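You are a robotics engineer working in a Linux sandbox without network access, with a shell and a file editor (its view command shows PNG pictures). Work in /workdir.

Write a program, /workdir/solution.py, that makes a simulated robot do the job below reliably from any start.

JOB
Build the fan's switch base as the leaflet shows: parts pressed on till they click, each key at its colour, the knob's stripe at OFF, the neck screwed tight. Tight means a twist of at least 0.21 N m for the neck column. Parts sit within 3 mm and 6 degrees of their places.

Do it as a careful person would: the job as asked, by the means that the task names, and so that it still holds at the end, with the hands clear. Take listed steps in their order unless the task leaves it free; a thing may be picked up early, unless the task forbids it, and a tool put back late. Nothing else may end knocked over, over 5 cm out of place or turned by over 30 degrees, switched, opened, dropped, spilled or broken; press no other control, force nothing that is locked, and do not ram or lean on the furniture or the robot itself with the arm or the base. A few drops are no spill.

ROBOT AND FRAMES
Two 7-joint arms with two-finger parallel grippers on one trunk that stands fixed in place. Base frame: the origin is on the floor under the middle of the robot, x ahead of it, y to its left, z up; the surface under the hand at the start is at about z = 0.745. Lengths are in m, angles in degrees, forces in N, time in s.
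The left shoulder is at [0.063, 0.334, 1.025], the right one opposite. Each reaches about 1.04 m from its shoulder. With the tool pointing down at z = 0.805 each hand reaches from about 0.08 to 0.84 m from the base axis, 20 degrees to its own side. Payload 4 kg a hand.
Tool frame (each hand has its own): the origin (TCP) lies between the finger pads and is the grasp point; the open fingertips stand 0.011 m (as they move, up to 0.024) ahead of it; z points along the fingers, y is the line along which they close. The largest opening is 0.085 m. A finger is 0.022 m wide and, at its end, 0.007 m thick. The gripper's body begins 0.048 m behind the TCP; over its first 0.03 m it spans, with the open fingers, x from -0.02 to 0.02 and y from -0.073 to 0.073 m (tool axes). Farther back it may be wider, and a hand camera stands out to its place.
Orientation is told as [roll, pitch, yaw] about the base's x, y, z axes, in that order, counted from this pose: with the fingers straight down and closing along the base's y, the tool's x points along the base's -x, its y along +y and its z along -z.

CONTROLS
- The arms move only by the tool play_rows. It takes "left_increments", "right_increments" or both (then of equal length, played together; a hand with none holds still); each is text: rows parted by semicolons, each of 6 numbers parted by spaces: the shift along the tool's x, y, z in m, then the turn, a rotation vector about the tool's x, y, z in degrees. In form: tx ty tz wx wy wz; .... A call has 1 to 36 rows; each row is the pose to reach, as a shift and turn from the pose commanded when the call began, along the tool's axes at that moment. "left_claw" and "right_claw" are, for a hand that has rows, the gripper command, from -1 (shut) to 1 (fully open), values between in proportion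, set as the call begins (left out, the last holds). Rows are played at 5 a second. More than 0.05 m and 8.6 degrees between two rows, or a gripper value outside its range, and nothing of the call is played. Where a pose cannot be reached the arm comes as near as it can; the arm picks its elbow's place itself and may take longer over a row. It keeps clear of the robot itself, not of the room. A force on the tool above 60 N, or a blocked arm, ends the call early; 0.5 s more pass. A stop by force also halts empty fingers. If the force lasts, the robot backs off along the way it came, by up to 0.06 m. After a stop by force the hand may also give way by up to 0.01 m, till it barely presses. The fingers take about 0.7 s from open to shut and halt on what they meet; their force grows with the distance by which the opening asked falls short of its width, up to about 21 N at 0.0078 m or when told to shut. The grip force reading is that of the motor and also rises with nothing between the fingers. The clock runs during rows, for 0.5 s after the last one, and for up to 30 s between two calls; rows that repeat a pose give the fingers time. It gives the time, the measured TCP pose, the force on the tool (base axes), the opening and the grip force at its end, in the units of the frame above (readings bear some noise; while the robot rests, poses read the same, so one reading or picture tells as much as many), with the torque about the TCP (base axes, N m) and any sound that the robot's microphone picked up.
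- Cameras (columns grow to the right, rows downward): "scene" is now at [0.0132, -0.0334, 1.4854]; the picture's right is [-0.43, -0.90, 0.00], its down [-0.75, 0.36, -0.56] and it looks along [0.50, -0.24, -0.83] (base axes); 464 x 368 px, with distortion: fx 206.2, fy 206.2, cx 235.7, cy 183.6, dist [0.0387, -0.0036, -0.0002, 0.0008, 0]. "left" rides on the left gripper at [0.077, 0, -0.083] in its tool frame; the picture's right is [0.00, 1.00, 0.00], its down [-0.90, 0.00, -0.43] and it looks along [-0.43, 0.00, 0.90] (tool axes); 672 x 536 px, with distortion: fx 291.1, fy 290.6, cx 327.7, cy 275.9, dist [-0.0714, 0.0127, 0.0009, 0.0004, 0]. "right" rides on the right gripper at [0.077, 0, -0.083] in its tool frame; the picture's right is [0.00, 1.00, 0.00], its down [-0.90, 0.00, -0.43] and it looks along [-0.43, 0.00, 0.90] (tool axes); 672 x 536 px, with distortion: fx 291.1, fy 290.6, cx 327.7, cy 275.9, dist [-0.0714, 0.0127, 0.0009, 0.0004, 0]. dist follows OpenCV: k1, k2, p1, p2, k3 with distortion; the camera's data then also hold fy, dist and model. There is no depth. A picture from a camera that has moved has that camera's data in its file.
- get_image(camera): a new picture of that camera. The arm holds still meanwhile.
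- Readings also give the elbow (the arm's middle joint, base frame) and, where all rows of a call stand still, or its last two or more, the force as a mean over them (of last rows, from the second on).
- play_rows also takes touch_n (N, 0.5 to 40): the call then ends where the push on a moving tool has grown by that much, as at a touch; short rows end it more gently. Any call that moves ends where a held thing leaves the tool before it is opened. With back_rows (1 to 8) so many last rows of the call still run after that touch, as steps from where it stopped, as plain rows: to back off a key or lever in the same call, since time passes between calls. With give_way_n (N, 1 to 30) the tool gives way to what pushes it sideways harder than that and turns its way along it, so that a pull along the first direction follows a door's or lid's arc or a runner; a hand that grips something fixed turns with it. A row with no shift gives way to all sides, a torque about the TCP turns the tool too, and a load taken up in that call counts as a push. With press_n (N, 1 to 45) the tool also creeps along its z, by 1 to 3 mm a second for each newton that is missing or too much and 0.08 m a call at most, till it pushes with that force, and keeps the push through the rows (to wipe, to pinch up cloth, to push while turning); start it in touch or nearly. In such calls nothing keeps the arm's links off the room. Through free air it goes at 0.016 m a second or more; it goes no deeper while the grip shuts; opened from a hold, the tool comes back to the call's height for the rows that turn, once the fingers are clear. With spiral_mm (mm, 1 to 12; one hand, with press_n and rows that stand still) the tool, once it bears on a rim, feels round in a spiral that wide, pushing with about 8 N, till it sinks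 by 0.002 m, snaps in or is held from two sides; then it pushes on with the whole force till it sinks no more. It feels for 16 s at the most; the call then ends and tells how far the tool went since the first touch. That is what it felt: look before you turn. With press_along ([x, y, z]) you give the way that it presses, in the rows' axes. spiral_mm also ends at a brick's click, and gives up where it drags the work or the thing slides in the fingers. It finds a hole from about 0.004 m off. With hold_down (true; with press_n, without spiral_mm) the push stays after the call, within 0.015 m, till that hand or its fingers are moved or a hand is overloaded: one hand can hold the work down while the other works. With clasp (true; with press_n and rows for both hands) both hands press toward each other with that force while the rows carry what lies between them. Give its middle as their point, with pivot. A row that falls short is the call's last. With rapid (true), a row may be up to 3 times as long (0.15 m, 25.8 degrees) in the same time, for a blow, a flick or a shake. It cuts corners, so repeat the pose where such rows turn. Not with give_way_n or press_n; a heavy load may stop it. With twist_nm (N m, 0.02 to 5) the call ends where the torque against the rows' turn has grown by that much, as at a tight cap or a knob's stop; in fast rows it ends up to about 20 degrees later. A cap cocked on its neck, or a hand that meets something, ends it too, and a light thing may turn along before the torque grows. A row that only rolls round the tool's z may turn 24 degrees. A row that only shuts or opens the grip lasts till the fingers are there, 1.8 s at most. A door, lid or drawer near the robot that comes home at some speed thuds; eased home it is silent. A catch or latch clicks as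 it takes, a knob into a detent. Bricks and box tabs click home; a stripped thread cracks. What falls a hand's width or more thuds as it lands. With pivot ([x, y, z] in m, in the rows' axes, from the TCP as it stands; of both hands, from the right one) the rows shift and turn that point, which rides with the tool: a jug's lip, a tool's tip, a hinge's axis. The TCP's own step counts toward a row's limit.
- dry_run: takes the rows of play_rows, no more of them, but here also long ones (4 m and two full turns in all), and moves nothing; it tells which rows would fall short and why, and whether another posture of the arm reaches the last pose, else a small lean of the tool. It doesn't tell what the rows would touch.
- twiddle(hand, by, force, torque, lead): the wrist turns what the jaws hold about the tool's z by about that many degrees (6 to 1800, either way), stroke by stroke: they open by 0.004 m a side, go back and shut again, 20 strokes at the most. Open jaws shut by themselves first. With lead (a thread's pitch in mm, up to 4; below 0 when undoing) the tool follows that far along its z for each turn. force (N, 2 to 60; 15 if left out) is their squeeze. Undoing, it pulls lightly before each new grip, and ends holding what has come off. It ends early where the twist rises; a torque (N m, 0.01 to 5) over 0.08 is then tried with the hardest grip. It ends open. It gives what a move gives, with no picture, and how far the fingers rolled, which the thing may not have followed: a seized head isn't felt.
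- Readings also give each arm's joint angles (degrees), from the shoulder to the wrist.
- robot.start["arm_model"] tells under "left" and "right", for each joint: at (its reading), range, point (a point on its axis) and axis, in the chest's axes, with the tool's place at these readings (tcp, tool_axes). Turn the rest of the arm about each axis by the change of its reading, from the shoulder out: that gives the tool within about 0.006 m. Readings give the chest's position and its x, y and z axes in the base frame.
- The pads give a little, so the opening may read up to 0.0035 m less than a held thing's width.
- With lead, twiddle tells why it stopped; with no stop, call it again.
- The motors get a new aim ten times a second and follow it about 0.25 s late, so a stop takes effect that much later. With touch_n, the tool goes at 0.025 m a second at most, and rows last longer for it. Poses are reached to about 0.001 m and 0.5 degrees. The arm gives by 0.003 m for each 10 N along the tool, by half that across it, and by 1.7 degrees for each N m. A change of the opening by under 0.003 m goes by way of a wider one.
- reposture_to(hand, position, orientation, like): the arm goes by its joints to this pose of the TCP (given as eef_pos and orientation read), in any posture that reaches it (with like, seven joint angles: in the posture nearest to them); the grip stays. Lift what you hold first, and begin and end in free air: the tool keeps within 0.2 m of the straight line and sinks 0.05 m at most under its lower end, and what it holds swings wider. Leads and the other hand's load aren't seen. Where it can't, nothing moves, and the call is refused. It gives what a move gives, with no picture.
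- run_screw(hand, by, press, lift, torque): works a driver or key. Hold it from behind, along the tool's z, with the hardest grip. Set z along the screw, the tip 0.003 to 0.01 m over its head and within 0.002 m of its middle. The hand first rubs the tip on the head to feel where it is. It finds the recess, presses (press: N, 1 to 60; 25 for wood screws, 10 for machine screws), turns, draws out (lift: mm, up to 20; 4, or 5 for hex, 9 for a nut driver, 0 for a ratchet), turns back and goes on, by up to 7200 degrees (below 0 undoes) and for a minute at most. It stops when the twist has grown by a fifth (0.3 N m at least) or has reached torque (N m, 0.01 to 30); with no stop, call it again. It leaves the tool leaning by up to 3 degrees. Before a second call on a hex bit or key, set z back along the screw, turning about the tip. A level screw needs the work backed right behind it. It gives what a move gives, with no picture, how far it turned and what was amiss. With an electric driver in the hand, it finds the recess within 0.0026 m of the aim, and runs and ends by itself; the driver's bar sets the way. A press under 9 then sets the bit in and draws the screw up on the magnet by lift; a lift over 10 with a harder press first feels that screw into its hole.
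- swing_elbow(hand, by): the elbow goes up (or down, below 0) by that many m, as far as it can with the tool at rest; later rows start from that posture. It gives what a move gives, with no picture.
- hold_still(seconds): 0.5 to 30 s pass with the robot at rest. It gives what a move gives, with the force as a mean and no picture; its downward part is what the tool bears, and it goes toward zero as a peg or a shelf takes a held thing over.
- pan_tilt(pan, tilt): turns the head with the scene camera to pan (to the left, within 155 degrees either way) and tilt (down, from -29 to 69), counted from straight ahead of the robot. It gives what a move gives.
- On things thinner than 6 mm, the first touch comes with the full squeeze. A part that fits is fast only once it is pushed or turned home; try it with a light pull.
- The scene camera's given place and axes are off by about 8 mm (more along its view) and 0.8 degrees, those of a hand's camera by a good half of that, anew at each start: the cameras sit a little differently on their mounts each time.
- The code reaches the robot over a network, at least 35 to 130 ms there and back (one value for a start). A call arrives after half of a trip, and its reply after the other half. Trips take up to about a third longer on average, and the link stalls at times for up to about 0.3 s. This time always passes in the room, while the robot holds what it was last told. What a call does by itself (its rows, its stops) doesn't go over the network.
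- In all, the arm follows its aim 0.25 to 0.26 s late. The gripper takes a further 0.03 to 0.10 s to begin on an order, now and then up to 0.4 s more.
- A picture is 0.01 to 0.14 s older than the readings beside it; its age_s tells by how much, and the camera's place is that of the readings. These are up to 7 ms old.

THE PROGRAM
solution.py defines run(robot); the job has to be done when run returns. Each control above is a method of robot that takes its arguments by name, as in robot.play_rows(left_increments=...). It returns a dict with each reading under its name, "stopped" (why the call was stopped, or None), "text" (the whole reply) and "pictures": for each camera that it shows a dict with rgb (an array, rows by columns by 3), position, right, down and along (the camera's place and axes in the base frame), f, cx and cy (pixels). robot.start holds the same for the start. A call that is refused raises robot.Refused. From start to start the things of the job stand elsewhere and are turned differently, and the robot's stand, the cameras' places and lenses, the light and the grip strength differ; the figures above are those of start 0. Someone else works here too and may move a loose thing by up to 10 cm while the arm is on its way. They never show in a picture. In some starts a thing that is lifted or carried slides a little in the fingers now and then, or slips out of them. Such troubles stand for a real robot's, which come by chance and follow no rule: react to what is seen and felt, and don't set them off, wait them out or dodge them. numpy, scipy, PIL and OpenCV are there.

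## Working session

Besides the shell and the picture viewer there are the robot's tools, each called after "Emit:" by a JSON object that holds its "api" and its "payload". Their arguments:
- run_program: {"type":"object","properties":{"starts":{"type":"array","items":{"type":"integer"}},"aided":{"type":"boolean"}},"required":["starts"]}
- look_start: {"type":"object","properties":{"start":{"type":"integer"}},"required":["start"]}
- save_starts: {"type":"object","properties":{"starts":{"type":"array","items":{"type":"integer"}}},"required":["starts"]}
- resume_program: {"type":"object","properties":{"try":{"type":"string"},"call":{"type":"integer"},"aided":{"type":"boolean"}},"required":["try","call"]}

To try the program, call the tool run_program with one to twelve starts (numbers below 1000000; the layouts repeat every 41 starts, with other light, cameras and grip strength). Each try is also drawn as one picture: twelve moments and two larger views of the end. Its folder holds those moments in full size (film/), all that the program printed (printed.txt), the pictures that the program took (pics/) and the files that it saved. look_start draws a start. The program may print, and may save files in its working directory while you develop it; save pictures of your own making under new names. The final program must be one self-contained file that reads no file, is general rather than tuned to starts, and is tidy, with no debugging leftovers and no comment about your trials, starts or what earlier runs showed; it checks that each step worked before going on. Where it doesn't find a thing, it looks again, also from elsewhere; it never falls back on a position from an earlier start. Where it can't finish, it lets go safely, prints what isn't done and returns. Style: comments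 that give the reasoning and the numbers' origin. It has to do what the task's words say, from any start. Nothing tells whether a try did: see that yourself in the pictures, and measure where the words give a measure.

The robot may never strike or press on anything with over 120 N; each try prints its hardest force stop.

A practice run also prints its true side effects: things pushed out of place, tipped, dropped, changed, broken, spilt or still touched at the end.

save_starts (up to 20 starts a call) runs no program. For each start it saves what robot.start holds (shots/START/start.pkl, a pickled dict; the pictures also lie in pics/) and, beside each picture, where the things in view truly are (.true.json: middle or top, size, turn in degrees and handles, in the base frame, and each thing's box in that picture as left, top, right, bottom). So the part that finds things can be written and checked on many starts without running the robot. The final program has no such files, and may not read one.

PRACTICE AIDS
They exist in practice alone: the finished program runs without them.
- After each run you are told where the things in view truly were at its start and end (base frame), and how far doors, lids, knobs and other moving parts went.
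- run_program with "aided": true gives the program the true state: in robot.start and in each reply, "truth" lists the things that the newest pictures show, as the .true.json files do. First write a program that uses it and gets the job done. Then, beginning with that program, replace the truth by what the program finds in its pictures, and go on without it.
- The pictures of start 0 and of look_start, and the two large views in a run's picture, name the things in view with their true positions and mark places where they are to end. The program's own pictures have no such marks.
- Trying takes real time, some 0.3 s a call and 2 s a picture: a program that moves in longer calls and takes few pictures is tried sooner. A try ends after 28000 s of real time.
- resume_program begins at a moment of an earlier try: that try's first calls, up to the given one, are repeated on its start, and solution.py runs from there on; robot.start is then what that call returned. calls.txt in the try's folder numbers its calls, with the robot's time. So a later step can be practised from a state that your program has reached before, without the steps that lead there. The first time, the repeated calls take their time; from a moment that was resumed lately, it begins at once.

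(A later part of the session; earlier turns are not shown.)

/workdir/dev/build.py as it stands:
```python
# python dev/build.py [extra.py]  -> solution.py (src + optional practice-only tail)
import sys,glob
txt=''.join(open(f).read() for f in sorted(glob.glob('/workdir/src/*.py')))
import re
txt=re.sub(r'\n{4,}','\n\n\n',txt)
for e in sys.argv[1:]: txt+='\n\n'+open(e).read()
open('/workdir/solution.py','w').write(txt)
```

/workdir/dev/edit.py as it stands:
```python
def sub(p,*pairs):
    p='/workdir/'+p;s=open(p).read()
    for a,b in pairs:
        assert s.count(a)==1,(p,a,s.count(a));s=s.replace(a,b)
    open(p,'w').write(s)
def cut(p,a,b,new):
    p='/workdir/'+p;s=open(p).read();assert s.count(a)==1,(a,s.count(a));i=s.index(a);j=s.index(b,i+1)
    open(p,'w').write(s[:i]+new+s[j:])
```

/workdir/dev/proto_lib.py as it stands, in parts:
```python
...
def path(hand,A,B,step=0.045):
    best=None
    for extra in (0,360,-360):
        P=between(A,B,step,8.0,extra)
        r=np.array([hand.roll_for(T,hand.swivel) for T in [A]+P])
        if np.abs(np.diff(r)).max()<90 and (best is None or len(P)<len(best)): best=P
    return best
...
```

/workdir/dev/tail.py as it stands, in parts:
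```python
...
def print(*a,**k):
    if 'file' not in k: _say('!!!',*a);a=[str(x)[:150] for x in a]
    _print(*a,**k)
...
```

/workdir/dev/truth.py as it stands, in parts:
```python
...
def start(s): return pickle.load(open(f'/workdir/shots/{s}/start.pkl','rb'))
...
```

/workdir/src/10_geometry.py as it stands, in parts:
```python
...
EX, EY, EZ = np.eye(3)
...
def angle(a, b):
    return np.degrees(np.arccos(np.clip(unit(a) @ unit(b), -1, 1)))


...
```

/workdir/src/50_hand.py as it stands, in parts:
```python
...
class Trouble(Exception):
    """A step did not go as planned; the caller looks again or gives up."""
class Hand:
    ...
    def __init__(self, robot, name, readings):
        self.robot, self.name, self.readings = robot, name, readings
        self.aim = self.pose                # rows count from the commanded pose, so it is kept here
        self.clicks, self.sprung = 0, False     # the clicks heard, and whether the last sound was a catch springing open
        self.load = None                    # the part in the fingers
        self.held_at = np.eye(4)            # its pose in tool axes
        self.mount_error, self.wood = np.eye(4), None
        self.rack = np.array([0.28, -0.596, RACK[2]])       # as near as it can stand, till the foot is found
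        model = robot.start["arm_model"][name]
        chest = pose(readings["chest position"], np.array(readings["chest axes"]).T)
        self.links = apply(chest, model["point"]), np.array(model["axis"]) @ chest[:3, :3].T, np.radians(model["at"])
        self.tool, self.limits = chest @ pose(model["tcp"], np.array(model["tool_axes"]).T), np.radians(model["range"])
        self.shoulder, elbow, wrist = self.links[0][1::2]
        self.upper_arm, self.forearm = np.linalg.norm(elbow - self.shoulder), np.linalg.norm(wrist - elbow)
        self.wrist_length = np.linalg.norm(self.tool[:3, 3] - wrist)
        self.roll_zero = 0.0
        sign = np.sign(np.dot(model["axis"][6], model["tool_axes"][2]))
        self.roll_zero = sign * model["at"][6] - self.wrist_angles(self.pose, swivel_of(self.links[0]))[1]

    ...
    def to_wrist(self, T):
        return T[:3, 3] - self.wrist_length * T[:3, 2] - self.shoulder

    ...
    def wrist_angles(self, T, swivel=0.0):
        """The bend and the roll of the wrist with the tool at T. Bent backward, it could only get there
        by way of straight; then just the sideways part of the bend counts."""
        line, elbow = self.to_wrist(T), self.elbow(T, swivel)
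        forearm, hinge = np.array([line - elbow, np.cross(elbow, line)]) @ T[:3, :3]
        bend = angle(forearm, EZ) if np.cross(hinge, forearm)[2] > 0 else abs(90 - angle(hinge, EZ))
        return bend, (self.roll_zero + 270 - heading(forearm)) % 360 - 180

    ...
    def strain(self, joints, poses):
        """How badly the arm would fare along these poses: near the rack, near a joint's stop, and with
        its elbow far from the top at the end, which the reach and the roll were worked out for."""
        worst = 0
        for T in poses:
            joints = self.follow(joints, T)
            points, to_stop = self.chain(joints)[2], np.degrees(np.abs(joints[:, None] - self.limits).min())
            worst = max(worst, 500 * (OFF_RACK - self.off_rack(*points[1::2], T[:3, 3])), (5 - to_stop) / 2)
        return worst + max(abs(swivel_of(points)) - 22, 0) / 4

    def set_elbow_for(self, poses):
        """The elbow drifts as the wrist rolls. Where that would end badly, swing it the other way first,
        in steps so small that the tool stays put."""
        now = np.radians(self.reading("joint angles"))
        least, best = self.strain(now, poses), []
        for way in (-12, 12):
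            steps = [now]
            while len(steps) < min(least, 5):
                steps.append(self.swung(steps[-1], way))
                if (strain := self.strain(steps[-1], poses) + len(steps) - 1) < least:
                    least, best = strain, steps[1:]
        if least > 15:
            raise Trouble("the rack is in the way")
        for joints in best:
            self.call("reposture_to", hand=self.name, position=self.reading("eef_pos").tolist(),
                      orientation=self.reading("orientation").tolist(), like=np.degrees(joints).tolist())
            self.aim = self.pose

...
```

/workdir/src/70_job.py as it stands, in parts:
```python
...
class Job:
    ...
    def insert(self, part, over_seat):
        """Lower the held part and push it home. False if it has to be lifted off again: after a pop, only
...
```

```bash
cd /workdir; cat dev/p1.py dev/pall.sh dev/tail.py
```

```text
# offline planner test on true layouts
from lib import *
NAME={'iron ballast weight':'weight','top panel':'panel','capacitor':'capacitor','key switch block':'switch block','clockwork timer':'timer','neck column':'neck','timer knob':'knob','lamp lens':'lens'}
class Fake:
    def __init__(s,st): s.start=st
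def truth_scene(s):
    L=things(s)
    for r in glob.glob(f'/workdir/runs/017_start{s}'): L=alltruth(r.split('/')[-1])
    inside,keys,outside=make_parts();foot=Thing('foot',FOOT);leaf=Thing('leaflet',LEAFLET);S=Scene(foot,[leaf]+inside+keys+outside)
    f=[t for t in L if t['name'] in('desk fan foot','switch parts board')]
    if not f: return None
    foot.T=pose(f[0]['centre'][:2]+[0.754],turn(EZ,-90));S.board=shifted(foot.T,[0,0,-0.009])
    lf=[t for t in L if 'leaflet' in t['name']]
    c,yaw=(np.array(lf[0]['centre']),lf[0]['yaw']) if lf else (foot.T[:3,3]+[0.26,0,0],-90)
    R=turn(EZ,yaw);leaf.T=pose(np.r_[(c-R@LEAFLET.middle)[:2],TABLE],R)
    ks=list(keys)
    for t in L:
        p=ks.pop(0) if t['name']=='speed key' and ks else next((p for p in inside+outside if p.name==NAME.get(t['name'])),None)
        if p is None: continue
        if t['tilt']>60:
            best=None
            for rest in ON_SIDES:
                for yaw in range(0,360,5):
                    R=turn(EZ,yaw)@rest;hgt=np.ptp(p.shape.corners@R[2])
                    e=abs(hgt-np.ptp(t['foot_top_z']))*1000+(abs((heading(R[:,0])-t['yaw']+180)%360-180)/20 if abs(R[2,0])<0.5 else 2)
                    if p.name=='neck': e=abs(heading(R[:,2])-(60 if t['centre'][1]>0.1 else 60+37*s))
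                    if best is None or e<best[0]: best=(e,R)
            R=best[1]
        else: R=turn(EZ,t['yaw'])
        p.T=S.settle(p,R[None],np.array([t['centre'][:2]]))[0]
    for k,x in zip(keys,(-43.5,43.5,-14.5,14.5)): k.seat[0]=x*MM
    G=grid((0.33,-0.8),(1.0,0.2),0.02).reshape(-1,2);S.bench=G;S.beyond=np.vstack([grid((0.28,-0.9),(0.3,0.3),0.01).reshape(-1,2),grid((0.3,-0.65),(0.38,-0.48),0.01).reshape(-1,2)])
    C=grid((0.4,0),(1.0,0.4),0.01).reshape(-1,2);d=np.maximum(0.105-np.linalg.norm(C-[0.561,0.25],axis=1),0.12-np.linalg.norm(C-[0.85,0.214],axis=1))
    S.cloth=at_height(C,TABLE+np.minimum(0.005+1.2*d,0.11))[d>0]
    return S,foot,inside+keys+outside
if __name__=='__main__':
  for s in map(int,sys.argv[1:]):
    st=start(s);h=Hand(Fake(st),'right',dict(st));r=truth_scene(s)
    if r is None: print(s,'no foot');continue
    S,foot,parts=r;h.rack=RACK+foot.T[:3,3]*[1,1,0];St=dict(rep=0,rk=1,stop=99,sw=0,miss=0)
    def call(c,like=None,**k): h.readings['right_joint angles']=like;St['rep']+=1
    h.call=call
    def travel(rows):
        a=h.aim;h.set_elbow_for(rows);h.aim=rows[-1];q=np.radians(h.reading('joint angles'))
        for T in rows:
            q=h.follow(q,T);TT,_,P=h.chain(q);St['rk']=min(St['rk'],h.off_rack(*P[1::2],T[:3,3]));St['stop']=min(St['stop'],np.degrees(np.minimum(q-h.limits[:,0],h.limits[:,1]-q).min()));St['miss']=max(St['miss'],gap(TT,T))
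        if St['stop']<0 and not St.get('told'): St['told']=1;print('   limit',p.name,np.degrees(q),h.reading('joint angles'),[tuple(round(x) for x in h.wrist_angles(T)) for T in rows])
        St['sw']=max(St['sw'],abs(swivel_of(P)));h.readings['right_joint angles']=np.degrees(q);return len(rows)
    travel(h.way(h.aim,pose([0.55,-0.3,0.95],tool_axes(180))));out=[];t0=time.time();n=0;ns=0
    for p in parts:
        if p.T is None: p.T=foot.T@p.seats()[0];continue
        try:
            for k in range(4):
                V=viewpoint(h,S,p.middle,p.shape.radius,leaning(heading(p.middle-h.shoulder),15),[p]);n+=travel(route(h,Room(S),V,0.06));h.aim=V
                g=choose_grasp(h,S,p,foot.T);T=g.at(p.T);hov=shifted(T,g.way_up(p.T)*0.035);hov=h.drawn_in(hov);n+=travel(route(h,Room(S),hov,g.opening));travel([T,hov])
                rm=room_to_take(Room(S,p),p,g,g.opening);lean=angle(g.tool[:3,2],-EZ)
                h.readings['right_width']=g.grip.width;h.load=p;h.held_at=inv(g.tool)
                if (g.seat is None and (lean>31 or g.rest is not UPRIGHT or k)) or rm<0.005 or g.cost>(8.5 if g.seat is None else 3): out.append(f"{p.name}:{('S' if g.rest is UPRIGHT else 'L') if g.seat is None else 'd'}{lean:.0f}/r{rm*1000:.0f}/o{(g.opening-g.grip.width)*1000:.0f}/c{g.cost:.1f}")
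                Q=foot.T@g.seat if g.seat is not None else choose_rest(h,S,p,g.rest)@h.held_at
                B=shifted(Q@g.tool,EZ*(p.catch+0.008));n+=travel(route(h,Room(S,p),B,g.grip.width));h.aim=h.drawn_in(shifted(B,EZ*0.03));p.T=Q if g.seat is not None else S.settle(p,Q[None,:3,:3],apply(Q,p.shape.middle)[None,:2])[0];h.load=None
                if g.seat is not None: break
                ns+=1
            else: out.append(f'{p.name} LOOP!')
        except Trouble as e:
            out.append(f'{p.name} FAIL({e})');p.T=foot.T@p.seats()[0];h.load=None
    print(s,'%.0fs'%(time.time()-t0),n,ns,'rep%d rk%.2f stop%.0f sw%.0f miss%.0f'%(St['rep'],St['rk'],St['stop'],St['sw'],St['miss']*1000),*out,flush=True)
cd /workdir/dev; export OMP_NUM_THREADS=1; python p1.py $(seq 0 2 40) > /tmp/a.txt 2>&1 & python p1.py $(seq 1 2 39) > /tmp/b.txt 2>&1; wait; cat /tmp/a.txt /tmp/b.txt | sort -n
# ---------------- practice only: logging ----------------
import pickle as _pk, time as _time, traceback as _tb
np.set_printoptions(precision=1,suppress=True,linewidth=250)
class _Rec:
    def __init__(s,robot):
        s.r=robot;s.Refused=robot.Refused;s.start=robot.start;s.f=open('log.pkl','wb');s.keep('start',{},robot.start,0)
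    def keep(s,n,k,r,t):
        r=dict(r);r['pictures']={c:{a:b for a,b in p.items() if a!='rgb'} for c,p in r.get('pictures',{}).items()};r.pop('text',0)
        _pk.dump((n,k,r,t),s.f);s.f.flush()
    def __getattr__(s,n):
        def call(**k):
            t=_time.time()
            try: out=getattr(s.r,n)(**k)
            except s.Refused as e: s.keep(n,k,{'refused':str(e)},0);raise
            s.keep(n,k,out,_time.time()-t);return out
        return call
_S=dict(f=None,n=0,clock=0,truth={},job=None,pic=0)
_NAME={'iron ballast weight':'weight','top panel':'panel','key switch block':'switch block','clockwork timer':'timer','neck column':'neck','timer knob':'knob','lamp lens':'lens','desk fan foot':'foot'}
def _say(*a): print(f"{_S['n']:3d} {_S['clock']:5.0f}",*a,file=_S['f'],flush=True)
def _vs(th,T=None):
    T=th.T if T is None else T
    if T is None: return 'None'
    m=apply(T,th.shape.middle);txt=f"at {m*1000} yaw {heading(T[:3,0]):.1f} tilt {angle(T[:3,2],EZ):.0f}"
    L=[t for t in _S['truth'] if _NAME.get(t['name'],t['name'])==th.name or (t['name']=='speed key' and th.name.endswith(' key'))]
    if L:
        t=min(L,key=lambda t:np.linalg.norm(t['centre']-m));p=th.period or 1e-9
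        e=(m-t['centre'])*1000
        if th.name=='foot': e=(T[:3,3]-[*t['centre'][:2],t['foot_top_z'][0]])*1000
        txt+=f" | ERR {e} dyaw {(heading(T[:3,0])-t['yaw']+p/2)%p-p/2:.1f} true tilt {t['tilt']}"
    return txt
def _wrap(owner,name,after=None,before=None):
    g=globals();f=g[name] if owner is None else getattr(owner,name)
    def w(*a,**k):
        if before: _say(before(*a,**k))
        t=_time.process_time();r=f(*a,**k);t=_time.process_time()-t
        if after:
            x=after(r,*a,**k)
            if x: _say(x+(f' ({t:.1f}s)' if t>1.5 else ''))
        return r
    if owner is None: g[name]=w
    else: setattr(owner,name,w)
def _call(r,h,control,**k):
    _S['n']+=1;_S['clock']=r.get('clock',_S['clock'])
    if 'truth' in r and control=='get_image': _S['truth']=r['truth']
    if control=='get_image': _S['pic']+=1;return f"  picture {_S['pic']}"
    o={a:b for a,b in k.items() if 'incre' not in a and a not in('hand','like','position','orientation')};rows=k.get(h.name+'_increments','').count(';')+1
    st=(r.get('stopped') or '');st='TOUCH '+st[11:17] if 'as was asked' in st else st[:110]
    ex={a:r[a] for a in ('heard','fingers rolled') if r.get(a)}
    J=h.reading('joint angles')
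    return f"  {control[:5]} x{rows} {o or ''} p={h.pose[:3,3]*1000} F={h.reading('force')} w={h.width*1000:.1f} q6,7={J[5]:.0f},{J[6]:.0f} sw={swivel_of(h.chain(np.radians(J))[2]):.0f} rk={h.off_rack(*h.chain(np.radians(J))[2][1::2]):.2f} {st} {ex or ''}".replace('right_claw','claw')
_wrap(Hand,'call',_call)
_wrap(Scene,'search',lambda r,s,th,v,near=None,within=0:f"    search {th.name} n={len(v)} w={within} -> {r[1]:.2f} {_vs(th,r[0]) if r[0] is not None else None}")
_wrap(Lookout,'spot',lambda r,s,p,v:f"   spot {p.name} same={r} {_vs(p)}")
_wrap(Lookout,'fit_foot',lambda r,s,*a:f"   foot share {r:.2f} {_vs(s.foot)}")
_wrap(Lookout,'get_bearings',lambda r,s:f"bearings mount {s.hand.mount_error[:3,3]*1000} {np.degrees(rotvec(s.hand.mount_error[:3,:3]))} wood {s.hand.wood} foot {_vs(s.foot)} leaflet {s.leaflet.T is not None} cloth {len(s.scene.cloth)} bench {len(s.scene.bench)}")
_wrap(None,'choose_grasp',lambda g,h,s,p,f:f"   grasp {'SEAT' if g.seat is not None else 'UP' if g.rest is UPRIGHT else 'LYING'} w={g.grip.width*1000:.0f} open={g.opening*1000:.0f} lean={angle(g.tool[:3,2],-EZ):.0f} skew={g.skew} cost={g.cost:.1f} tip={(g.tool[:3,3]+fingertip(g.grip.width)*g.tool[:3,2])*1000} room={1000*room_to_take(Room(s,p),p,g,g.opening):.1f}")
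_wrap(Job,'assemble',before=lambda j,p:f"=== {p.name}")
for _n in ('take','put_down','seat','finish','back_off','press_home','screw','withdraw','read_key_places','click_together'): _wrap(Job,_n,before=lambda *a,_n=_n:f" -- {_n}")
def _hold(r,j,v):
    h=j.hand;m=h.held_at@inv(j.landmarks[2]);T=h.pose@h.held_at
    return f"   hold ok={r} n={len(j.landmarks[1])} moved {m[:3,3]*1000} {np.degrees(rotvec(m[:3,:3]))} {_vs(h.load,T)}"
_wrap(Job,'check_hold',_hold)
_wrap(Job,'sink',lambda r,j,p,o:f"   sink {r} off {(j.hand.pose[:3,3]-o(0)[:3,3])*1000}")
_wrap(Job,'peck',lambda r,j,p,o:f"   peck {r} off {(j.hand.pose[:3,3]-o(0)[:3,3])*1000}")
_wrap(Job,'push',lambda r,j,*f:f"   push {j.hand.clicks} sprung {j.hand.sprung}")
_wrap(Scene,'refine',lambda r,s,th,T,v,re_,doubt=None:f"   edges {r[1]:.2f} colours {score(s.evidence(th,v),r[0][None])[0]:.2f}" if doubt==(2,2,0,0,0,3) else None)
_wrap(Job,'inspect',lambda r,j,p,s:f"   inspect ok apart {1000*p.apart(j.foot.T@s):.1f} {_vs(p)}")
_FIT=[]
_wrap(Lookout,'add_to_foot',lambda r,s,p,seat:_FIT.append((p.name,seat)))
_print=print
def print(*a,**k):
    if 'file' not in k: _say('!!!',*a);a=[str(x)[:150] for x in a]
    _print(*a,**k)
_run=run
def run(robot):
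    _S['f']=open('steps.txt','w')
    try: _run(robot if hasattr(type(robot),'replay') else _Rec(robot))
    except Exception: _say(_tb.format_exc());raise
```

```bash
cd /workdir/dev; export OMP_NUM_THREADS=1; (python p1.py 1 4 > /tmp/a.txt 2>&1 &  python p1.py 6 22 36 > /tmp/b.txt 2>&1; wait); cat /tmp/a.txt /tmp/b.txt | cut -c1-900; python - <<'E'
import sys; sys.path.insert(0,'/workdir/dev')
from lib import *
st=start(0); print(st['arm_model']['right']['range'], st['arm_model']['right']['at'])
E
```

```text
   limit timer [  21.97   58.91   17.99   53.35  163.63  -69.8  -186.68] [  6.78  48.84 -14.03  67.78 198.56 -50.89 -54.89] [(50, -127), (51, -119), (52, -111), (53, -103), (54, -95), (55, -88), (56, -80), (57, -72), (58, -64), (59, -56), (60, -49), (62, -41), (63, -33), (65, -25), (66, -17), (67, -9), (69, -1), (70, 6), (70, 14), (69, 14), (68, 14)]
1 10s 548 3 rep20 rk0.14 stop-145 sw32 miss2 timer:S45/r20/o16/c7.2 neck:S64/r30/o16/c6.7
4 7s 415 4 rep1 rk0.14 stop9 sw26 miss29
   limit weight [  46.51   42.96    2.64   88.37 -182.4   -48.74  196.98] [  71.07   38.64   37.58  100.39 -223.94  -40.35   79.6 ] [(32, 124), (33, 116), (34, 109), (35, 101), (36, 93), (37, 85), (38, 78), (39, 70), (40, 62), (41, 55), (42, 47), (43, 39), (43, 31), (44, 23), (45, 16), (46, 8), (47, 0), (48, -8), (48, -12), (49, -16)]
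6 9s 513 4 rep15 rk0.13 stop-137 sw25 miss7 weight:S45/r30/o16/c7.4
22 8s 458 2 rep7 rk0.13 stop4 sw23 miss3 capacitor:S45/r10/o45/c10.1 timer:d0/r4/o10/c3.5 yellow key:S20/r30/o45/c10.1 blue key:d0/r30/o16/c4.1
36 11s 493 4 rep11 rk0.15 stop3 sw26 miss2 switch block:S52/r13/o10/c10.5 neck:S60/r14/o16/c6.6
[[-175.0, 175.0], [-126.0, 126.0], [-175.0, 175.0], [2.0, 145.0], [-175.0, 175.0], [-117.0, 117.0], [-175.0, 175.0]] [2.94, 15.52, 38.74, 80.42, -9.65, 87.39, -144.77]
```

```bash
cd /workdir/dev; export OMP_NUM_THREADS=1; sed -e "s|        St\['sw'\]=max|        if VERB: print('  ',p.name if 'p' in globals() else '',len(rows),np.round(np.degrees(q)),'sw%.0f'%swivel_of(P),'minq6 %.0f'%m6,[round(x) for x in h.wrist_angles(rows[-1])],np.round(rows[-1][:3,3],2))\n        St['sw']=max|" -e "s|^        for T in rows:|        m6=999\n        for T in rows:|" -e "s|q=h.follow(q,T);|q=h.follow(q,T);m6=min(m6,np.degrees(q[5]));|" -e "s|^if __name__|VERB=__import__('os').environ.get('V')\nif __name__|" -i p1.py; V=1 python p1.py 1 | head -32 | cut -c1-200; V=1 python p1.py 6 | head -14 | cut -c1-200
```

```text
    23 [ 17.  30.  22.  86. -12.  66.   7.] sw-11 minq6 66 [65, 3] [ 0.55 -0.3   0.95]
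   weight 9 [ 43.  42.  17.  90. -19.  35. -17.] sw-11 minq6 35 [34, 33] [ 0.56 -0.01  0.83]
   weight 12 [29. 61. -1. 46.  1. 72. 51.] sw3 minq6 38 [72, -52] [ 0.64 -0.    0.82]
   weight 2 [29. 61. -1. 46.  1. 72. 51.] sw3 minq6 68 [72, -52] [ 0.64 -0.    0.82]
   weight 14 [ 10.  55.  15.  60. -13.  66.   4.] sw-11 minq6 66 [65, 3] [ 0.69 -0.28  0.83]
   capacitor 7 [ 38.  36.  19. 103. -11.  29. -14.] sw-11 minq6 29 [29, 36] [ 0.55 -0.13  0.83]
   capacitor 4 [ 27.  52.  17.  69. -15.  62. -16.] sw-13 minq6 39 [60, 25] [ 0.63 -0.13  0.82]
   capacitor 2 [ 27.  52.  17.  69. -16.  62. -16.] sw-13 minq6 57 [60, 25] [ 0.63 -0.13  0.82]
   capacitor 14 [ 11.  53.  22.  70. -20.  61. -77.] sw-16 minq6 59 [58, 89] [ 0.66 -0.33  0.81]
   switch block 7 [ 47.  29.  34. 119. -11.  26. -98.] sw-16 minq6 26 [28, 133] [ 0.47 -0.23  0.85]
   switch block 14 [ -0.  32.  -5. 114.   6.  29.  -7.] sw4 minq6 26 [29, 1] [ 0.49 -0.3   0.82]
   switch block 2 [ -0.  32.  -5. 114.   7.  29.  -7.] sw4 minq6 24 [29, 1] [ 0.49 -0.3   0.82]
   switch block 16 [ 10.  48.  19.  80. -17.  55. -77.] sw-13 minq6 33 [53, 89] [ 0.62 -0.33  0.81]
   timer 12 [ 32.  66.  11.  34.  -3.  67. -58.] sw-8 minq6 56 [67, 61] [0.74 0.01 0.84]
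   timer 17 [  13.   68.    4.   45.  -42.   48. -125.] sw-2 minq6 48 [47, 125] [ 0.82 -0.02  0.81]
   timer 2 [  13.   68.    4.   45.  -42.   48. -125.] sw-2 minq6 45 [47, 125] [ 0.82 -0.02  0.81]
   timer 49 [ 25.  49.   4. 109. 144.  24.  15.] sw-2 minq6 7 [16, -22] [ 0.68 -0.16  0.79]
   timer 7 [ 29.  50.  32.  69. 153. -53. -26.] sw-24 minq6 -53 [49, -134] [ 0.72 -0.19  0.87]
   limit timer [  21.97   58.91   17.99   53.35  163.63  -69.8  -186.68] [  6.78  48.84 -14.03  67.78 198.56 -50.89 -54.89] [(50, -127), (51, -119), (52, -111), (53, -103), (54, -95), (55, -88), (56, 
   timer 21 [  22.   59.   18.   53.  164.  -70. -187.] sw-14 minq6 -71 [68, 14] [ 0.69 -0.16  0.82]
   timer 2 [  22.   59.   18.   53.  164.  -70. -187.] sw-14 minq6 -70 [68, 14] [ 0.69 -0.16  0.82]
   timer 16 [  7.  57.  27.  63. 155. -66. -71.] sw-22 minq6 -78 [62, -96] [ 0.68 -0.38  0.81]
   panel 7 [-15.  46.  24.  65. 151. -61. -47.] sw-17 minq6 -66 [56, -121] [ 0.67 -0.6   0.92]
   panel 5 [-15.  76.  27.  13. 154. -92. -69.] sw-22 minq6 -92 [89, -108] [ 0.75 -0.54  0.82]
   panel 2 [-15.  76.  27.  12. 154. -93. -70.] sw-22 minq6 -93 [89, -108] [ 0.75 -0.54  0.82]
   panel 10 [ 11.  57.  28.  55. 156. -74. -77.] sw-23 minq6 -97 [70, -91] [ 0.7  -0.33  0.85]
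   neck 9 [ 31.  30.  16. 118. 140. -28. -73.] sw-7 minq6 -70 [24, -92] [ 0.46 -0.13  0.83]
   neck 7 [  44.   52.   -4.   78.  204.  -70. -144.] sw4 minq6 -72 [70, -39] [ 0.47 -0.05  0.81]
   neck 2 [  44.   52.   -4.   78.  204.  -70. -144.] sw4 minq6 -70 [70, -39] [ 0.47 -0.05  0.81]
   neck 25 [  67.   73.   17.   60.  208.  -96. -320.] sw-15 minq6 -96 [101, 147] [ 0.45 -0.05  0.81]
   neck 11 [  51.   29.    1.  109.  200.  -34. -307.] sw0 minq6 -99 [35, 127] [ 0.4  -0.01  0.86]
   neck 8 [  34.   36.   -1.   98.  181.  -46. -306.] sw1 minq6 -51 [46, 124] [ 0.45 -0.06  0.84]
    23 [13. 29. 15. 86. -8. 66.  3.] sw-7 minq6 66 [65, 3] [ 0.55 -0.3   0.95]
   weight 12 [ 30.  68.  13.  31. -14.  67. -23.] sw-10 minq6 60 [66, 26] [0.75 0.03 0.83]
   weight 18 [  15.   72.    5.   40.  -54.   48. -100.] sw-3 minq6 48 [46, 101] [0.83 0.03 0.82]
   weight 2 [  15.   72.    5.   40.  -54.   48. -100.] sw-3 minq6 46 [46, 101] [0.83 0.03 0.82]
   weight 13 [  32.   43.   -2.  133. -154.   41.   -0.] sw3 minq6 9 [17, 1] [0.43 0.03 0.8 ]
   weight 7 [  33.   37.  -22.   99. -161.  -33.   27.] sw14 minq6 -33 [31, 132] [0.42 0.08 0.85]
   limit weight [  46.51   42.96    2.64   88.37 -182.4   -48.74  196.98] [  71.07   38.64   37.58  100.39 -223.94  -40.35   79.6 ] [(32, 124), (33, 116), (34, 109), (35, 101), (36, 93), (37, 85), (38
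   weight 20 [  47.   43.    3.   88. -182.  -49.  197.] sw-1 minq6 -49 [49, -16] [0.43 0.04 0.82]
   weight 2 [  47.   43.    3.   88. -182.  -49.  197.] sw-1 minq6 -49 [49, -16] [0.43 0.04 0.82]
   weight 16 [  13.   65.   17.   39. -196.  -78.  178.] sw-14 minq6 -80 [76, 7] [ 0.74 -0.23  0.83]
   capacitor 10 [  37.   65.    6.   40. -184.  -61.  147.] sw-4 minq6 -77 [61, 35] [0.69 0.1  0.83]
   capacitor 17 [  26.   74.   10.   29. -215.  -59.   56.] sw-7 minq6 -60 [57, 126] [0.77 0.11 0.81]
   capacitor 2 [  26.   74.   10.   29. -215.  -59.   56.] sw-7 minq6 -59 [57, 126] [0.77 0.11 0.81]
   capacitor 10 [  26.   45.  -18.  107. -228.   -8.   85.] sw13 minq6 -50 [18, 70] [0.45 0.09 0.79]
```

```bash
cd /workdir/dev; python - <<'E'
from edit import *
sub('../src/50_hand.py',
('''        """The bend and the roll of the wrist with the tool at T. Bent backward, it could only get there
        by way of straight; then just the sideways part of the bend counts."""
        line, elbow = self.to_wrist(T), self.elbow(T, swivel)
        forearm, hinge = np.array([line - elbow, np.cross(elbow, line)]) @ T[:3, :3]
        bend = angle(forearm, EZ) if np.cross(hinge, forearm)[2] > 0 else abs(90 - angle(hinge, EZ))
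''','''        """The bend and the roll of the wrist with the tool at T. From bent backward it would come back by way
        of straight and flip over, so there the backward part of the bend counts against the sideways part."""
        line, elbow = self.to_wrist(T), self.elbow(T, swivel)
        forearm, hinge = np.array([line - elbow, np.cross(elbow, line)]) @ T[:3, :3]
        forward, sideways = 90 - angle(np.cross(hinge, forearm), EZ), abs(90 - angle(hinge, EZ))
        bend = angle(forearm, EZ) if forward > 0 else sideways + forward
'''),
('''        self.shoulder, elbow, wrist = self.links[0][1::2]
''','''        self.limits[5, 0] = 0               # the wrist is never to bend through straight
        self.shoulder, elbow, wrist = self.links[0][1::2]
'''),
('''np.degrees(np.abs(joints[:, None] - self.limits).min())''','''np.degrees(((joints[:, None] - self.limits) * [1, -1]).min())'''),
('''raise Trouble("the rack is in the way")''','''raise Trouble("the arm has no safe posture for the way there")'''))
E
python - <<'E'
import sys; sys.path.insert(0,'/workdir/dev')
from lib import *
for s in range(0,41,3):
    st=start(s); print(s,st['right_joint angles'],st['left_joint angles'])
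E
bash pall.sh | cut -c1-260
```

```text
0 [2.9, 15.5, 38.7, 80.4, -9.6, 87.4, -144.8] [35.1, 25.8, -21.0, 79.7, 9.2, 76.2, 123.7]
3 [9.6, 14.0, 47.2, 83.1, -10.2, 87.3, -142.8] [31.9, 41.7, -7.9, 38.7, 5.3, 99.9, 143.1]
6 [35.2, 21.2, 63.1, 93.2, -19.3, 77.5, -149.4] [48.3, 21.1, 2.7, 79.2, -1.0, 79.7, 134.3]
9 [6.9, 19.4, 44.9, 81.8, -13.6, 84.2, -142.3] [7.9, 26.6, 45.7, 76.2, -18.7, 84.8, -143.6]
12 [19.2, 10.9, 52.4, 88.4, -8.7, 85.0, -146.5] [32.0, 42.0, -8.6, 39.6, 5.8, 98.6, 142.4]
15 [-13.8, 27.0, 28.3, 80.4, -12.8, 75.8, -137.4] [50.7, 37.5, 10.0, 50.0, -6.1, 92.9, 136.9]
18 [42.8, 21.9, 82.3, 86.5, -21.7, 90.3, -141.3] [6.0, 27.2, 47.1, 77.9, -19.7, 83.3, -139.9]
21 [7.7, 5.9, 33.5, 90.3, -3.3, 84.8, -154.0] [31.5, 40.8, -7.0, 39.3, 4.6, 100.0, 143.9]
24 [-3.8, 29.5, 41.5, 73.6, -19.2, 83.7, -136.4] [50.5, 24.0, 3.0, 79.7, -1.3, 76.4, 132.6]
27 [16.0, 29.9, 56.5, 76.8, -24.7, 85.9, -141.5] [8.5, 27.9, 46.1, 81.5, -20.1, 79.0, -142.0]
30 [0.4, 25.9, 41.0, 78.6, -16.8, 81.6, -139.9] [40.5, 49.5, 4.0, 24.7, -3.2, 105.8, 141.3]
33 [-4.3, 29.1, 41.6, 73.6, -18.9, 84.1, -135.9] [50.2, 36.5, 9.8, 56.5, -5.8, 87.4, 137.9]
36 [5.2, 18.1, 42.9, 82.8, -12.3, 83.7, -142.4] [5.1, 24.3, 32.1, 77.0, -12.7, 82.3, -153.6]
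39 [-11.4, 28.7, 30.2, 80.7, -14.5, 74.4, -137.5] [26.7, 42.7, -23.0, 41.5, 15.5, 97.9, 138.2]
   limit timer [  21.97   58.91   17.99   53.35  163.63  -69.8  -186.68] [  6.78  48.84 -14.03  67.78 198.56 -50.89 -54.89] [(50, -127), (51, -119), (52, -111), (53, -103), (54, -95), (55, -88), (56, -80), (57, -72), (58, -64), (59, -56), (60, -49), (62, -41),
   limit weight [  46.51   42.96    2.64   88.37 -182.4   -48.74  196.98] [  71.07   38.64   37.58  100.39 -223.94  -40.35   79.6 ] [(32, 124), (33, 116), (34, 109), (35, 101), (36, 93), (37, 85), (38, 78), (39, 70), (40, 62), (41, 55), (42, 47), (43, 39), (43
0 9s 440 3 rep1 rk0.15 stop15 sw25 miss1
1 12s 548 3 rep20 rk0.14 stop-145 sw32 miss2 timer:S45/r20/o16/c7.2 neck:S64/r30/o16/c6.7
2 8s 431 3 rep4 rk0.13 stop13 sw26 miss4
3 9s 382 3 rep6 rk0.14 stop14 sw23 miss2
4 6s 415 4 rep1 rk0.14 stop9 sw26 miss29
5 no foot
6 9s 513 4 rep15 rk0.13 stop-137 sw25 miss7 weight:S45/r30/o16/c7.4
7 10s 514 5 rep9 rk0.19 stop6 sw29 miss6 timer:S45/r10/o16/c7.6 neck:L90/r12/o16/c14.4 neck:S64/r30/o16/c6.7
8 7s 469 4 rep6 rk0.14 stop16 sw25 miss2 lens:S60/r6/o16/c8.7
9 9s 549 6 rep6 rk0.14 stop12 sw26 miss2 timer:S64/r5/o25/c10.6 knob:d0/r5/o16/c0.9
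10 no foot
11 10s 534 5 rep6 rk0.19 stop8 sw24 miss1 neck:L90/r8/o16/c14.7 neck:S60/r30/o16/c6.6 red key:S45/r17/o10/c11.4 white key:S30/r30/o16/c8.7
12 8s 442 4 rep7 rk0.14 stop10 sw23 miss4 capacitor:S45/r18/o16/c7.7 timer:d0/r15/o16/c3.8
13 7s 375 2 rep2 rk0.16 stop12 sw21 miss4 capacitor:d0/r4/o6/c1.6
14 no foot
15 7s 392 2 rep5 rk0.18 stop15 sw22 miss1 neck:S60/r16/o16/c6.7
16 8s 482 5 rep5 rk0.15 stop14 sw23 miss4 weight:S30/r5/o16/c7.6 capacitor:L64/r6/o10/c17.4 capacitor:S30/r30/o16/c10.2 red key:S30/r30/o16/c9.6
17 7s 391 2 rep8 rk0.15 stop12 sw25 miss1 timer:S45/r30/o16/c7.4 blue key:d0/r4/o10/c0.5
18 no foot
19 8s 471 5 rep2 rk0.13 stop12 sw25 miss2
20 8s 454 3 rep3 rk0.14 stop13 sw26 miss5 capacitor:d0/r30/o16/c3.3 switch block:S64/r23/o10/c10.1 panel:S30/r30/o16/c8.6
21 no foot
22 8s 458 2 rep7 rk0.13 stop4 sw23 miss3 capacitor:S45/r10/o45/c10.1 timer:d0/r4/o10/c3.5 yellow key:S20/r30/o45/c10.1 blue key:d0/r30/o16/c4.1
23 8s 464 4 rep4 rk0.17 stop16 sw26 miss3 capacitor:S45/r5/o16/c8.9
24 7s 401 2 rep4 rk0.15 stop17 sw25 miss3
25 11s 481 4 rep7 rk0.14 stop18 sw26 miss0 switch block:S52/r30/o10/c10.5 neck:L105/r30/o16/c14.6 neck:S64/r30/o16/c6.7
26 15s 464 3 rep4 rk0.15 stop18 sw25 miss0 lens:L90/r30/o16/c14.3 lens:S30/r30/o16/c11.0
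27 11s 536 5 rep8 rk0.15 stop10 sw25 miss3 weight:S60/r17/o15/c7.4
28 no foot
29 9s 397 2 rep7 rk0.13 stop13 sw25 miss8
30 15s 562 5 rep11 rk0.14 stop13 sw26 miss3 capacitor:S45/r8/o10/c12.3 timer:S60/r4/o16/c8.0
31 11s 459 4 rep7 rk0.13 stop12 sw26 miss0 red key:S64/r30/o16/c10.3
32 11s 465 6 rep4 rk0.13 stop13 sw24 miss2 yellow key:S45/r30/o16/c9.0
33 11s 398 2 rep1 rk0.18 stop16 sw23 miss0
34 10s 398 4 rep1 rk0.14 stop15 sw24 miss3
35 9s 449 3 rep3 rk0.15 stop13 sw23 miss4 knob:d0/r3/o10/c1.1
36 10s 493 4 rep11 rk0.15 stop3 sw26 miss2 switch block:S52/r13/o10/c10.5 neck:S60/r14/o16/c6.6
37 7s 454 3 rep2 rk0.14 stop15 sw26 miss2
38 10s 415 2 rep1 rk0.14 stop11 sw25 miss1 yellow key:S30/r30/o16/c9.3
39 8s 375 1 rep2 rk0.14 stop17 sw25 miss0
40 no footTraceback (most recent call last):
  File "<stdin>", line 2, in <module>
  File "/workdir/dev/edit.py", line 2, in sub
    p='/workdir/'+p;s=open(p).read()
                      ~~~~^^^
FileNotFoundError: [Errno 2] No such file or directory: '/workdir/../src/50_hand.py'
```

```bash
cd /workdir/dev; python - <<'E' || exit
from edit import *
sub('src/50_hand.py',
('''        """The bend and the roll of the wrist with the tool at T. Bent backward, it could only get there
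        by way of straight; then just the sideways part of the bend counts."""
        line, elbow = self.to_wrist(T), self.elbow(T, swivel)
        forearm, hinge = np.array([line - elbow, np.cross(elbow, line)]) @ T[:3, :3]
        bend = angle(forearm, EZ) if np.cross(hinge, forearm)[2] > 0 else abs(90 - angle(hinge, EZ))
''','''        """The bend and the roll of the wrist with the tool at T. From bent backward it would come back by way
        of straight and flip over, so there the backward part of the bend counts against the sideways part."""
        line, elbow = self.to_wrist(T), self.elbow(T, swivel)
        forearm, hinge = np.array([line - elbow, np.cross(elbow, line)]) @ T[:3, :3]
        forward, sideways = 90 - angle(np.cross(hinge, forearm), EZ), abs(90 - angle(hinge, EZ))
        bend = angle(forearm, EZ) if forward > 0 else sideways + forward
'''),
('''        self.shoulder, elbow, wrist = self.links[0][1::2]
''','''        self.limits[5, 0] = 0               # the wrist is never to bend through straight
        self.shoulder, elbow, wrist = self.links[0][1::2]
'''),
('''np.degrees(np.abs(joints[:, None] - self.limits).min())''','''np.degrees(((joints[:, None] - self.limits) * [1, -1]).min())'''),
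('''raise Trouble("the rack is in the way")''','''raise Trouble("the arm has no safe posture for the way there")'''))
E
bash pall.sh | cut -c1-260 | grep -v "no foot"
```

```text
0 12s 440 3 rep1 rk0.15 stop15 sw25 miss1
1 11s 560 4 rep8 rk0.14 stop6 sw25 miss2 timer:S45/r20/o16/c7.2 neck:S60/r30/o16/c6.6
2 12s 431 3 rep4 rk0.13 stop13 sw26 miss4
3 12s 382 3 rep6 rk0.14 stop14 sw23 miss2
4 7s 415 4 rep1 rk0.14 stop7 sw26 miss29
6 9s 500 4 rep5 rk0.15 stop7 sw26 miss6 weight:S45/r30/o16/c7.4
7 10s 490 5 rep9 rk0.15 stop15 sw26 miss2 timer:S45/r10/o16/c7.6 neck:L90/r12/o16/c14.4 neck:S64/r30/o16/c6.7 white key:S15/r30/o16/c8.5
8 9s 469 4 rep6 rk0.14 stop16 sw25 miss2 lens:S60/r6/o16/c8.7
9 10s 549 6 rep6 rk0.14 stop6 sw26 miss2 timer:S64/r5/o25/c10.6 knob:d0/r5/o16/c0.9
11 11s 473 5 rep10 rk0.19 stop10 sw26 miss1 neck:L90/r8/o16/c14.7 neck:S60/r30/o16/c6.6 red key:S45/r17/o10/c11.4 white key:S30/r30/o16/c8.9
12 11s 442 4 rep7 rk0.14 stop10 sw23 miss4 capacitor:S45/r18/o16/c7.7 timer:d0/r15/o16/c3.8
13 11s 375 2 rep2 rk0.16 stop12 sw21 miss4 capacitor:d0/r4/o6/c1.6
15 9s 392 2 rep5 rk0.18 stop15 sw22 miss1 neck:S60/r16/o16/c6.7
16 13s 482 5 rep9 rk0.13 stop7 sw22 miss6 weight:S30/r5/o16/c7.6 capacitor:L64/r6/o10/c17.4 capacitor:S30/r30/o16/c10.2 red key:S30/r30/o16/c9.6
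17 8s 391 2 rep8 rk0.15 stop12 sw25 miss1 timer:S45/r30/o16/c7.4 blue key:d0/r4/o10/c0.5
19 9s 464 5 rep4 rk0.13 stop18 sw25 miss1
20 13s 454 3 rep3 rk0.14 stop13 sw26 miss5 capacitor:d0/r30/o16/c3.3 switch block:S64/r23/o10/c10.1 panel:S30/r30/o16/c8.6
22 12s 428 3 rep6 rk0.13 stop4 sw23 miss3 capacitor:S45/r10/o45/c10.1 timer:d0/r4/o10/c3.5 yellow key:S20/r30/o45/c10.1
23 9s 464 4 rep4 rk0.17 stop16 sw26 miss3 capacitor:S45/r5/o16/c8.9
24 11s 401 2 rep4 rk0.15 stop17 sw25 miss3
25 9s 481 4 rep7 rk0.14 stop18 sw26 miss0 switch block:S52/r30/o10/c10.5 neck:L105/r30/o16/c14.6 neck:S64/r30/o16/c6.7
26 13s 464 3 rep4 rk0.15 stop9 sw25 miss0 red key:d0/r15/o16/c3.2 lens:L90/r30/o16/c14.3 lens:S30/r30/o16/c11.0
27 9s 536 5 rep8 rk0.15 stop10 sw25 miss3 weight:S60/r17/o15/c7.4
29 8s 397 2 rep7 rk0.13 stop13 sw25 miss8
30 10s 562 5 rep11 rk0.14 stop7 sw26 miss3 capacitor:S45/r8/o10/c12.3 timer:S60/r4/o16/c8.0
31 10s 459 4 rep7 rk0.13 stop8 sw26 miss0 red key:S64/r30/o16/c10.3
32 10s 465 6 rep4 rk0.13 stop13 sw24 miss2 yellow key:S45/r30/o16/c9.0
33 9s 398 2 rep1 rk0.18 stop16 sw23 miss0
34 9s 398 4 rep1 rk0.14 stop15 sw24 miss3
35 10s 449 3 rep3 rk0.15 stop13 sw23 miss4 knob:d0/r3/o10/c1.1
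36 10s 493 4 rep11 rk0.15 stop3 sw26 miss2 switch block:S52/r13/o10/c10.5 neck:S60/r14/o16/c6.6
37 10s 454 3 rep2 rk0.14 stop15 sw26 miss2
38 8s 415 2 rep1 rk0.14 stop6 sw25 miss1 yellow key:S30/r30/o16/c9.3
39 7s 375 1 rep2 rk0.14 stop17 sw25 miss0
```

```bash
cd /workdir; python dev/build.py dev/tail.py; wc -l solution.py
```

```text
1999 solution.py
```

Emit:
{"api": "run_program", "payload": {"starts": [50,52,46,71], "aided": true}}

```text
start 50: the program ran to its end; ended at 343 s after 192 calls; force stops 0; side effects: none; picture: runs/030_start50/film.png
truly, at the start (base frame, m): iron ballast weight middle [0.735, -0.071, 0.765], turned -8.0 degrees; top panel middle [0.761, -0.495, 0.764], turned -90.0 degrees; capacitor middle [0.758, 0.09, 0.763], turned -65.0 degrees; key switch block middle [0.582, 0.002, 0.774], turned 72.0 degrees; clockwork timer middle [0.984, -0.012, 0.765], turned 111.0 degrees; neck column middle [0.643, -0.034, 0.796], turned -161.0 degrees; speed key middle [0.592, -0.557, 0.761], turned 45.0 degrees; speed key middle [0.47, -0.386, 0.752], turned -140.0 degrees; speed key middle [0.5, -0.578, 0.752], turned 178.0 degrees; speed key middle [0.499, -0.441, 0.752], turned -23.0 degrees; timer knob middle [0.593, -0.201, 0.762], turned 89.0 degrees; lamp lens middle [0.676, -0.139, 0.761], turned 1.0 degrees; desk fan foot middle [0.713, -0.28, 0.785], turned -90.0 degrees; switch parts board middle [0.713, -0.28, 0.749], turned -90.0 degrees; yellow t-shirt middle [0.661, 0.258, 0.777], its own corners (two of the hem, then the upper outer ends) [[0.64, 0.315, 0.746], [0.687, 0.265, 0.746], [0.651, 0.152, 0.749], [0.625, 0.23, 0.746]], the middle of its top edge [0.628, 0.243, 0.804], 18% lying open
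truly, at the end (base frame, m): iron ballast weight middle [0.74, -0.233, 0.775], turned -90.0 degrees; top panel middle [0.761, -0.495, 0.764], turned -90.0 degrees; capacitor middle [0.712, -0.28, 0.777], turned -90.0 degrees; key switch block middle [0.461, -0.07, 0.765], turned -165.0 degrees; clockwork timer middle [0.984, -0.012, 0.765], turned 111.0 degrees; neck column middle [0.643, -0.034, 0.796], turned -161.0 degrees; speed key middle [0.592, -0.557, 0.761], turned 45.0 degrees; speed key middle [0.47, -0.386, 0.752], turned -140.0 degrees; speed key middle [0.5, -0.578, 0.752], turned 178.0 degrees; speed key middle [0.499, -0.441, 0.752], turned -23.0 degrees; timer knob middle [0.593, -0.201, 0.762], turned 89.0 degrees; lamp lens middle [0.676, -0.139, 0.761], turned 1.0 degrees; desk fan foot middle [0.713, -0.28, 0.785], turned -90.0 degrees; switch parts board middle [0.713, -0.28, 0.749], turned -90.0 degrees
switch block: the arm did not get where it should (out of reach)
switch block: it is no longer where it was
switch block: it is not in its place
switch block: the fingers did not close on its faces
switch block: it slipped out of the fingers
switch block: it slipped out of the fingers
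Stopped: the switch block could not be fitted.
Not fitted: switch block, timer, panel, neck, red key, white key, yellow key, blue key, knob, lens.

start 52: the program ran to its end; ended at 681 s after 303 calls; force stops 0; side effects: none; picture: runs/030_start52/film.png
truly, at the start (base frame, m): iron ballast weight middle [0.43, -0.039, 0.756], turned 154.0 degrees; top panel middle [0.661, -0.495, 0.764], turned -90.0 degrees; capacitor middle [0.78, -0.009, 0.757], turned -117.0 degrees; key switch block middle [0.649, -0.152, 0.774], turned 2.0 degrees; clockwork timer middle [0.375, -0.209, 0.765], turned -31.0 degrees; neck column middle [0.418, -0.254, 0.76], turned 111.0 degrees; speed key middle [0.459, -0.499, 0.756], turned 173.0 degrees; speed key middle [0.45, -0.371, 0.752], turned 45.0 degrees; speed key middle [0.584, -0.614, 0.761], turned 116.0 degrees; speed key middle [0.539, -0.481, 0.761], turned 151.0 degrees; timer knob middle [0.606, -0.029, 0.762], turned -73.0 degrees; lamp lens middle [0.427, -0.292, 0.752], turned -177.0 degrees; yellow t-shirt middle [0.561, 0.258, 0.777], its own corners (two of the hem, then the upper outer ends) [[0.54, 0.315, 0.746], [0.587, 0.265, 0.746], [0.551, 0.152, 0.749], [0.525, 0.23, 0.746]], the middle of its top edge [0.528, 0.243, 0.804], 18% lying open; desk fan foot middle [0.613, -0.28, 0.785], turned -90.0 degrees; switch parts board middle [0.613, -0.28, 0.749], turned -90.0 degrees
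truly, at the end (base frame, m): iron ballast weight middle [0.639, -0.234, 0.775], turned 90.0 degrees; top panel middle [0.613, -0.28, 0.794], turned -90.0 degrees; capacitor middle [0.611, -0.28, 0.777], turned -90.0 degrees; key switch block middle [0.571, -0.28, 0.785], turned -90.0 degrees; clockwork timer middle [0.633, -0.332, 0.785], turned -89.0 degrees; neck column middle [0.653, -0.28, 0.847], turned -4.0 degrees; speed key middle [0.568, -0.236, 0.805], turned -89.0 degrees; speed key middle [0.568, -0.265, 0.805], turned 90.0 degrees; speed key middle [0.568, -0.294, 0.805], turned 90.0 degrees; speed key middle [0.568, -0.323, 0.805], turned -90.0 degrees; timer knob middle [0.633, -0.336, 0.804], turned -90.0 degrees; lamp lens middle [0.633, -0.228, 0.801], turned -152.0 degrees; desk fan foot middle [0.613, -0.28, 0.785], turned -90.0 degrees; switch parts board middle [0.613, -0.28, 0.749], turned -90.0 degrees; yellow t-shirt middle [0.561, 0.258, 0.777], its own corners (two of the hem, then the upper outer ends) [[0.54, 0.315, 0.746], [0.587, 0.265, 0.746], [0.551, 0.152, 0.749], [0.525, 0.23, 0.746]], the middle of its top edge [0.528, 0.243, 0.804], 18% lying open
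white key: the fingers met something on their way down
The switch base is built.

start 46: the program ran to its end; ended at 660 s after 290 calls; force stops 0; side effects: none; picture: runs/030_start46/film.png
truly, at the start (base frame, m): iron ballast weight middle [0.521, -0.164, 0.756], turned -78.0 degrees; top panel middle [0.761, -0.495, 0.764], turned -90.0 degrees; capacitor middle [0.747, -0.05, 0.766], turned 28.0 degrees; key switch block middle [0.595, 0.059, 0.774], turned 82.0 degrees; clockwork timer middle [0.829, 0.045, 0.774], turned -52.0 degrees; neck column middle [0.671, -0.022, 0.796], turned 149.0 degrees; speed key middle [0.635, -0.608, 0.761], turned -8.0 degrees; speed key middle [0.564, -0.435, 0.758], turned 13.0 degrees; speed key middle [0.73, -0.627, 0.761], turned 122.0 degrees; speed key middle [0.528, -0.497, 0.752], turned 110.0 degrees; timer knob middle [0.517, -0.09, 0.753], turned -66.0 degrees; lamp lens middle [0.634, -0.082, 0.761], turned 81.0 degrees
truly, at the end (base frame, m): iron ballast weight middle [0.737, -0.235, 0.775], turned -90.0 degrees; top panel middle [0.712, -0.281, 0.794], turned -90.0 degrees; capacitor middle [0.71, -0.281, 0.776], turned -90.0 degrees; key switch block middle [0.669, -0.281, 0.785], turned -90.0 degrees; clockwork timer middle [0.731, -0.333, 0.785], turned -90.0 degrees; neck column middle [0.751, -0.281, 0.847], turned 106.0 degrees; speed key middle [0.666, -0.238, 0.805], turned 90.0 degrees; speed key middle [0.666, -0.267, 0.805], turned 90.0 degrees; speed key middle [0.666, -0.296, 0.805], turned 90.0 degrees; speed key middle [0.667, -0.325, 0.805], turned 91.0 degrees; timer knob middle [0.732, -0.337, 0.804], turned -91.0 degrees; lamp lens middle [0.732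, -0.228, 0.801], turned 71.0 degrees; desk fan foot middle [0.711, -0.281, 0.785], turned -90.0 degrees; switch parts board middle [0.713, -0.28, 0.749], turned -90.0 degrees
The switch base is built.

start 71: the program ran to its end; ended at 680 s after 298 calls; force stops 0; side effects: none; picture: runs/030_start71/film.png
truly, at the start (base frame, m): iron ballast weight middle [0.583, -0.202, 0.765], turned 35.0 degrees; top panel middle [0.789, -0.591, 0.763], turned 6.0 degrees; capacitor middle [0.746, 0.106, 0.751], turned -41.0 degrees; key switch block middle [0.725, -0.14, 0.774], turned 16.0 degrees; clockwork timer middle [0.961, 0.002, 0.765], turned 84.0 degrees; neck column middle [0.58, -0.01, 0.796], turned -108.0 degrees; speed key middle [0.485, -0.51, 0.752], turned 77.0 degrees; speed key middle [0.576, -0.431, 0.761], turned -7.0 degrees; speed key middle [0.607, -0.633, 0.761], turned 42.0 degrees; speed key middle [0.675, -0.461, 0.761], turned 129.0 degrees; timer knob middle [0.521, -0.126, 0.753], turned -118.0 degrees; lamp lens middle [0.75, 0.035, 0.761], turned 82.0 degrees
truly, at the end (base frame, m): top panel middle [0.713, -0.28, 0.794], turned -90.0 degrees; capacitor middle [0.711, -0.28, 0.777], turned -90.0 degrees; key switch block middle [0.671, -0.28, 0.785], turned -90.0 degrees; clockwork timer middle [0.733, -0.332, 0.785], turned -90.0 degrees; neck column middle [0.753, -0.28, 0.847], turned -146.0 degrees; speed key middle [0.668, -0.237, 0.805], turned 90.0 degrees; speed key middle [0.668, -0.266, 0.805], turned 90.0 degrees; speed key middle [0.667, -0.295, 0.805], turned 90.0 degrees; speed key middle [0.667, -0.324, 0.805], turned 90.0 degrees; timer knob middle [0.733, -0.337, 0.805], turned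 -89.0 degrees; lamp lens middle [0.733, -0.228, 0.801], turned 54.0 degrees; desk fan foot middle [0.713, -0.28, 0.785], turned -90.0 degrees; switch parts board middle [0.713, -0.28, 0.749], turned -90.0 degrees
The switch base is built.
```

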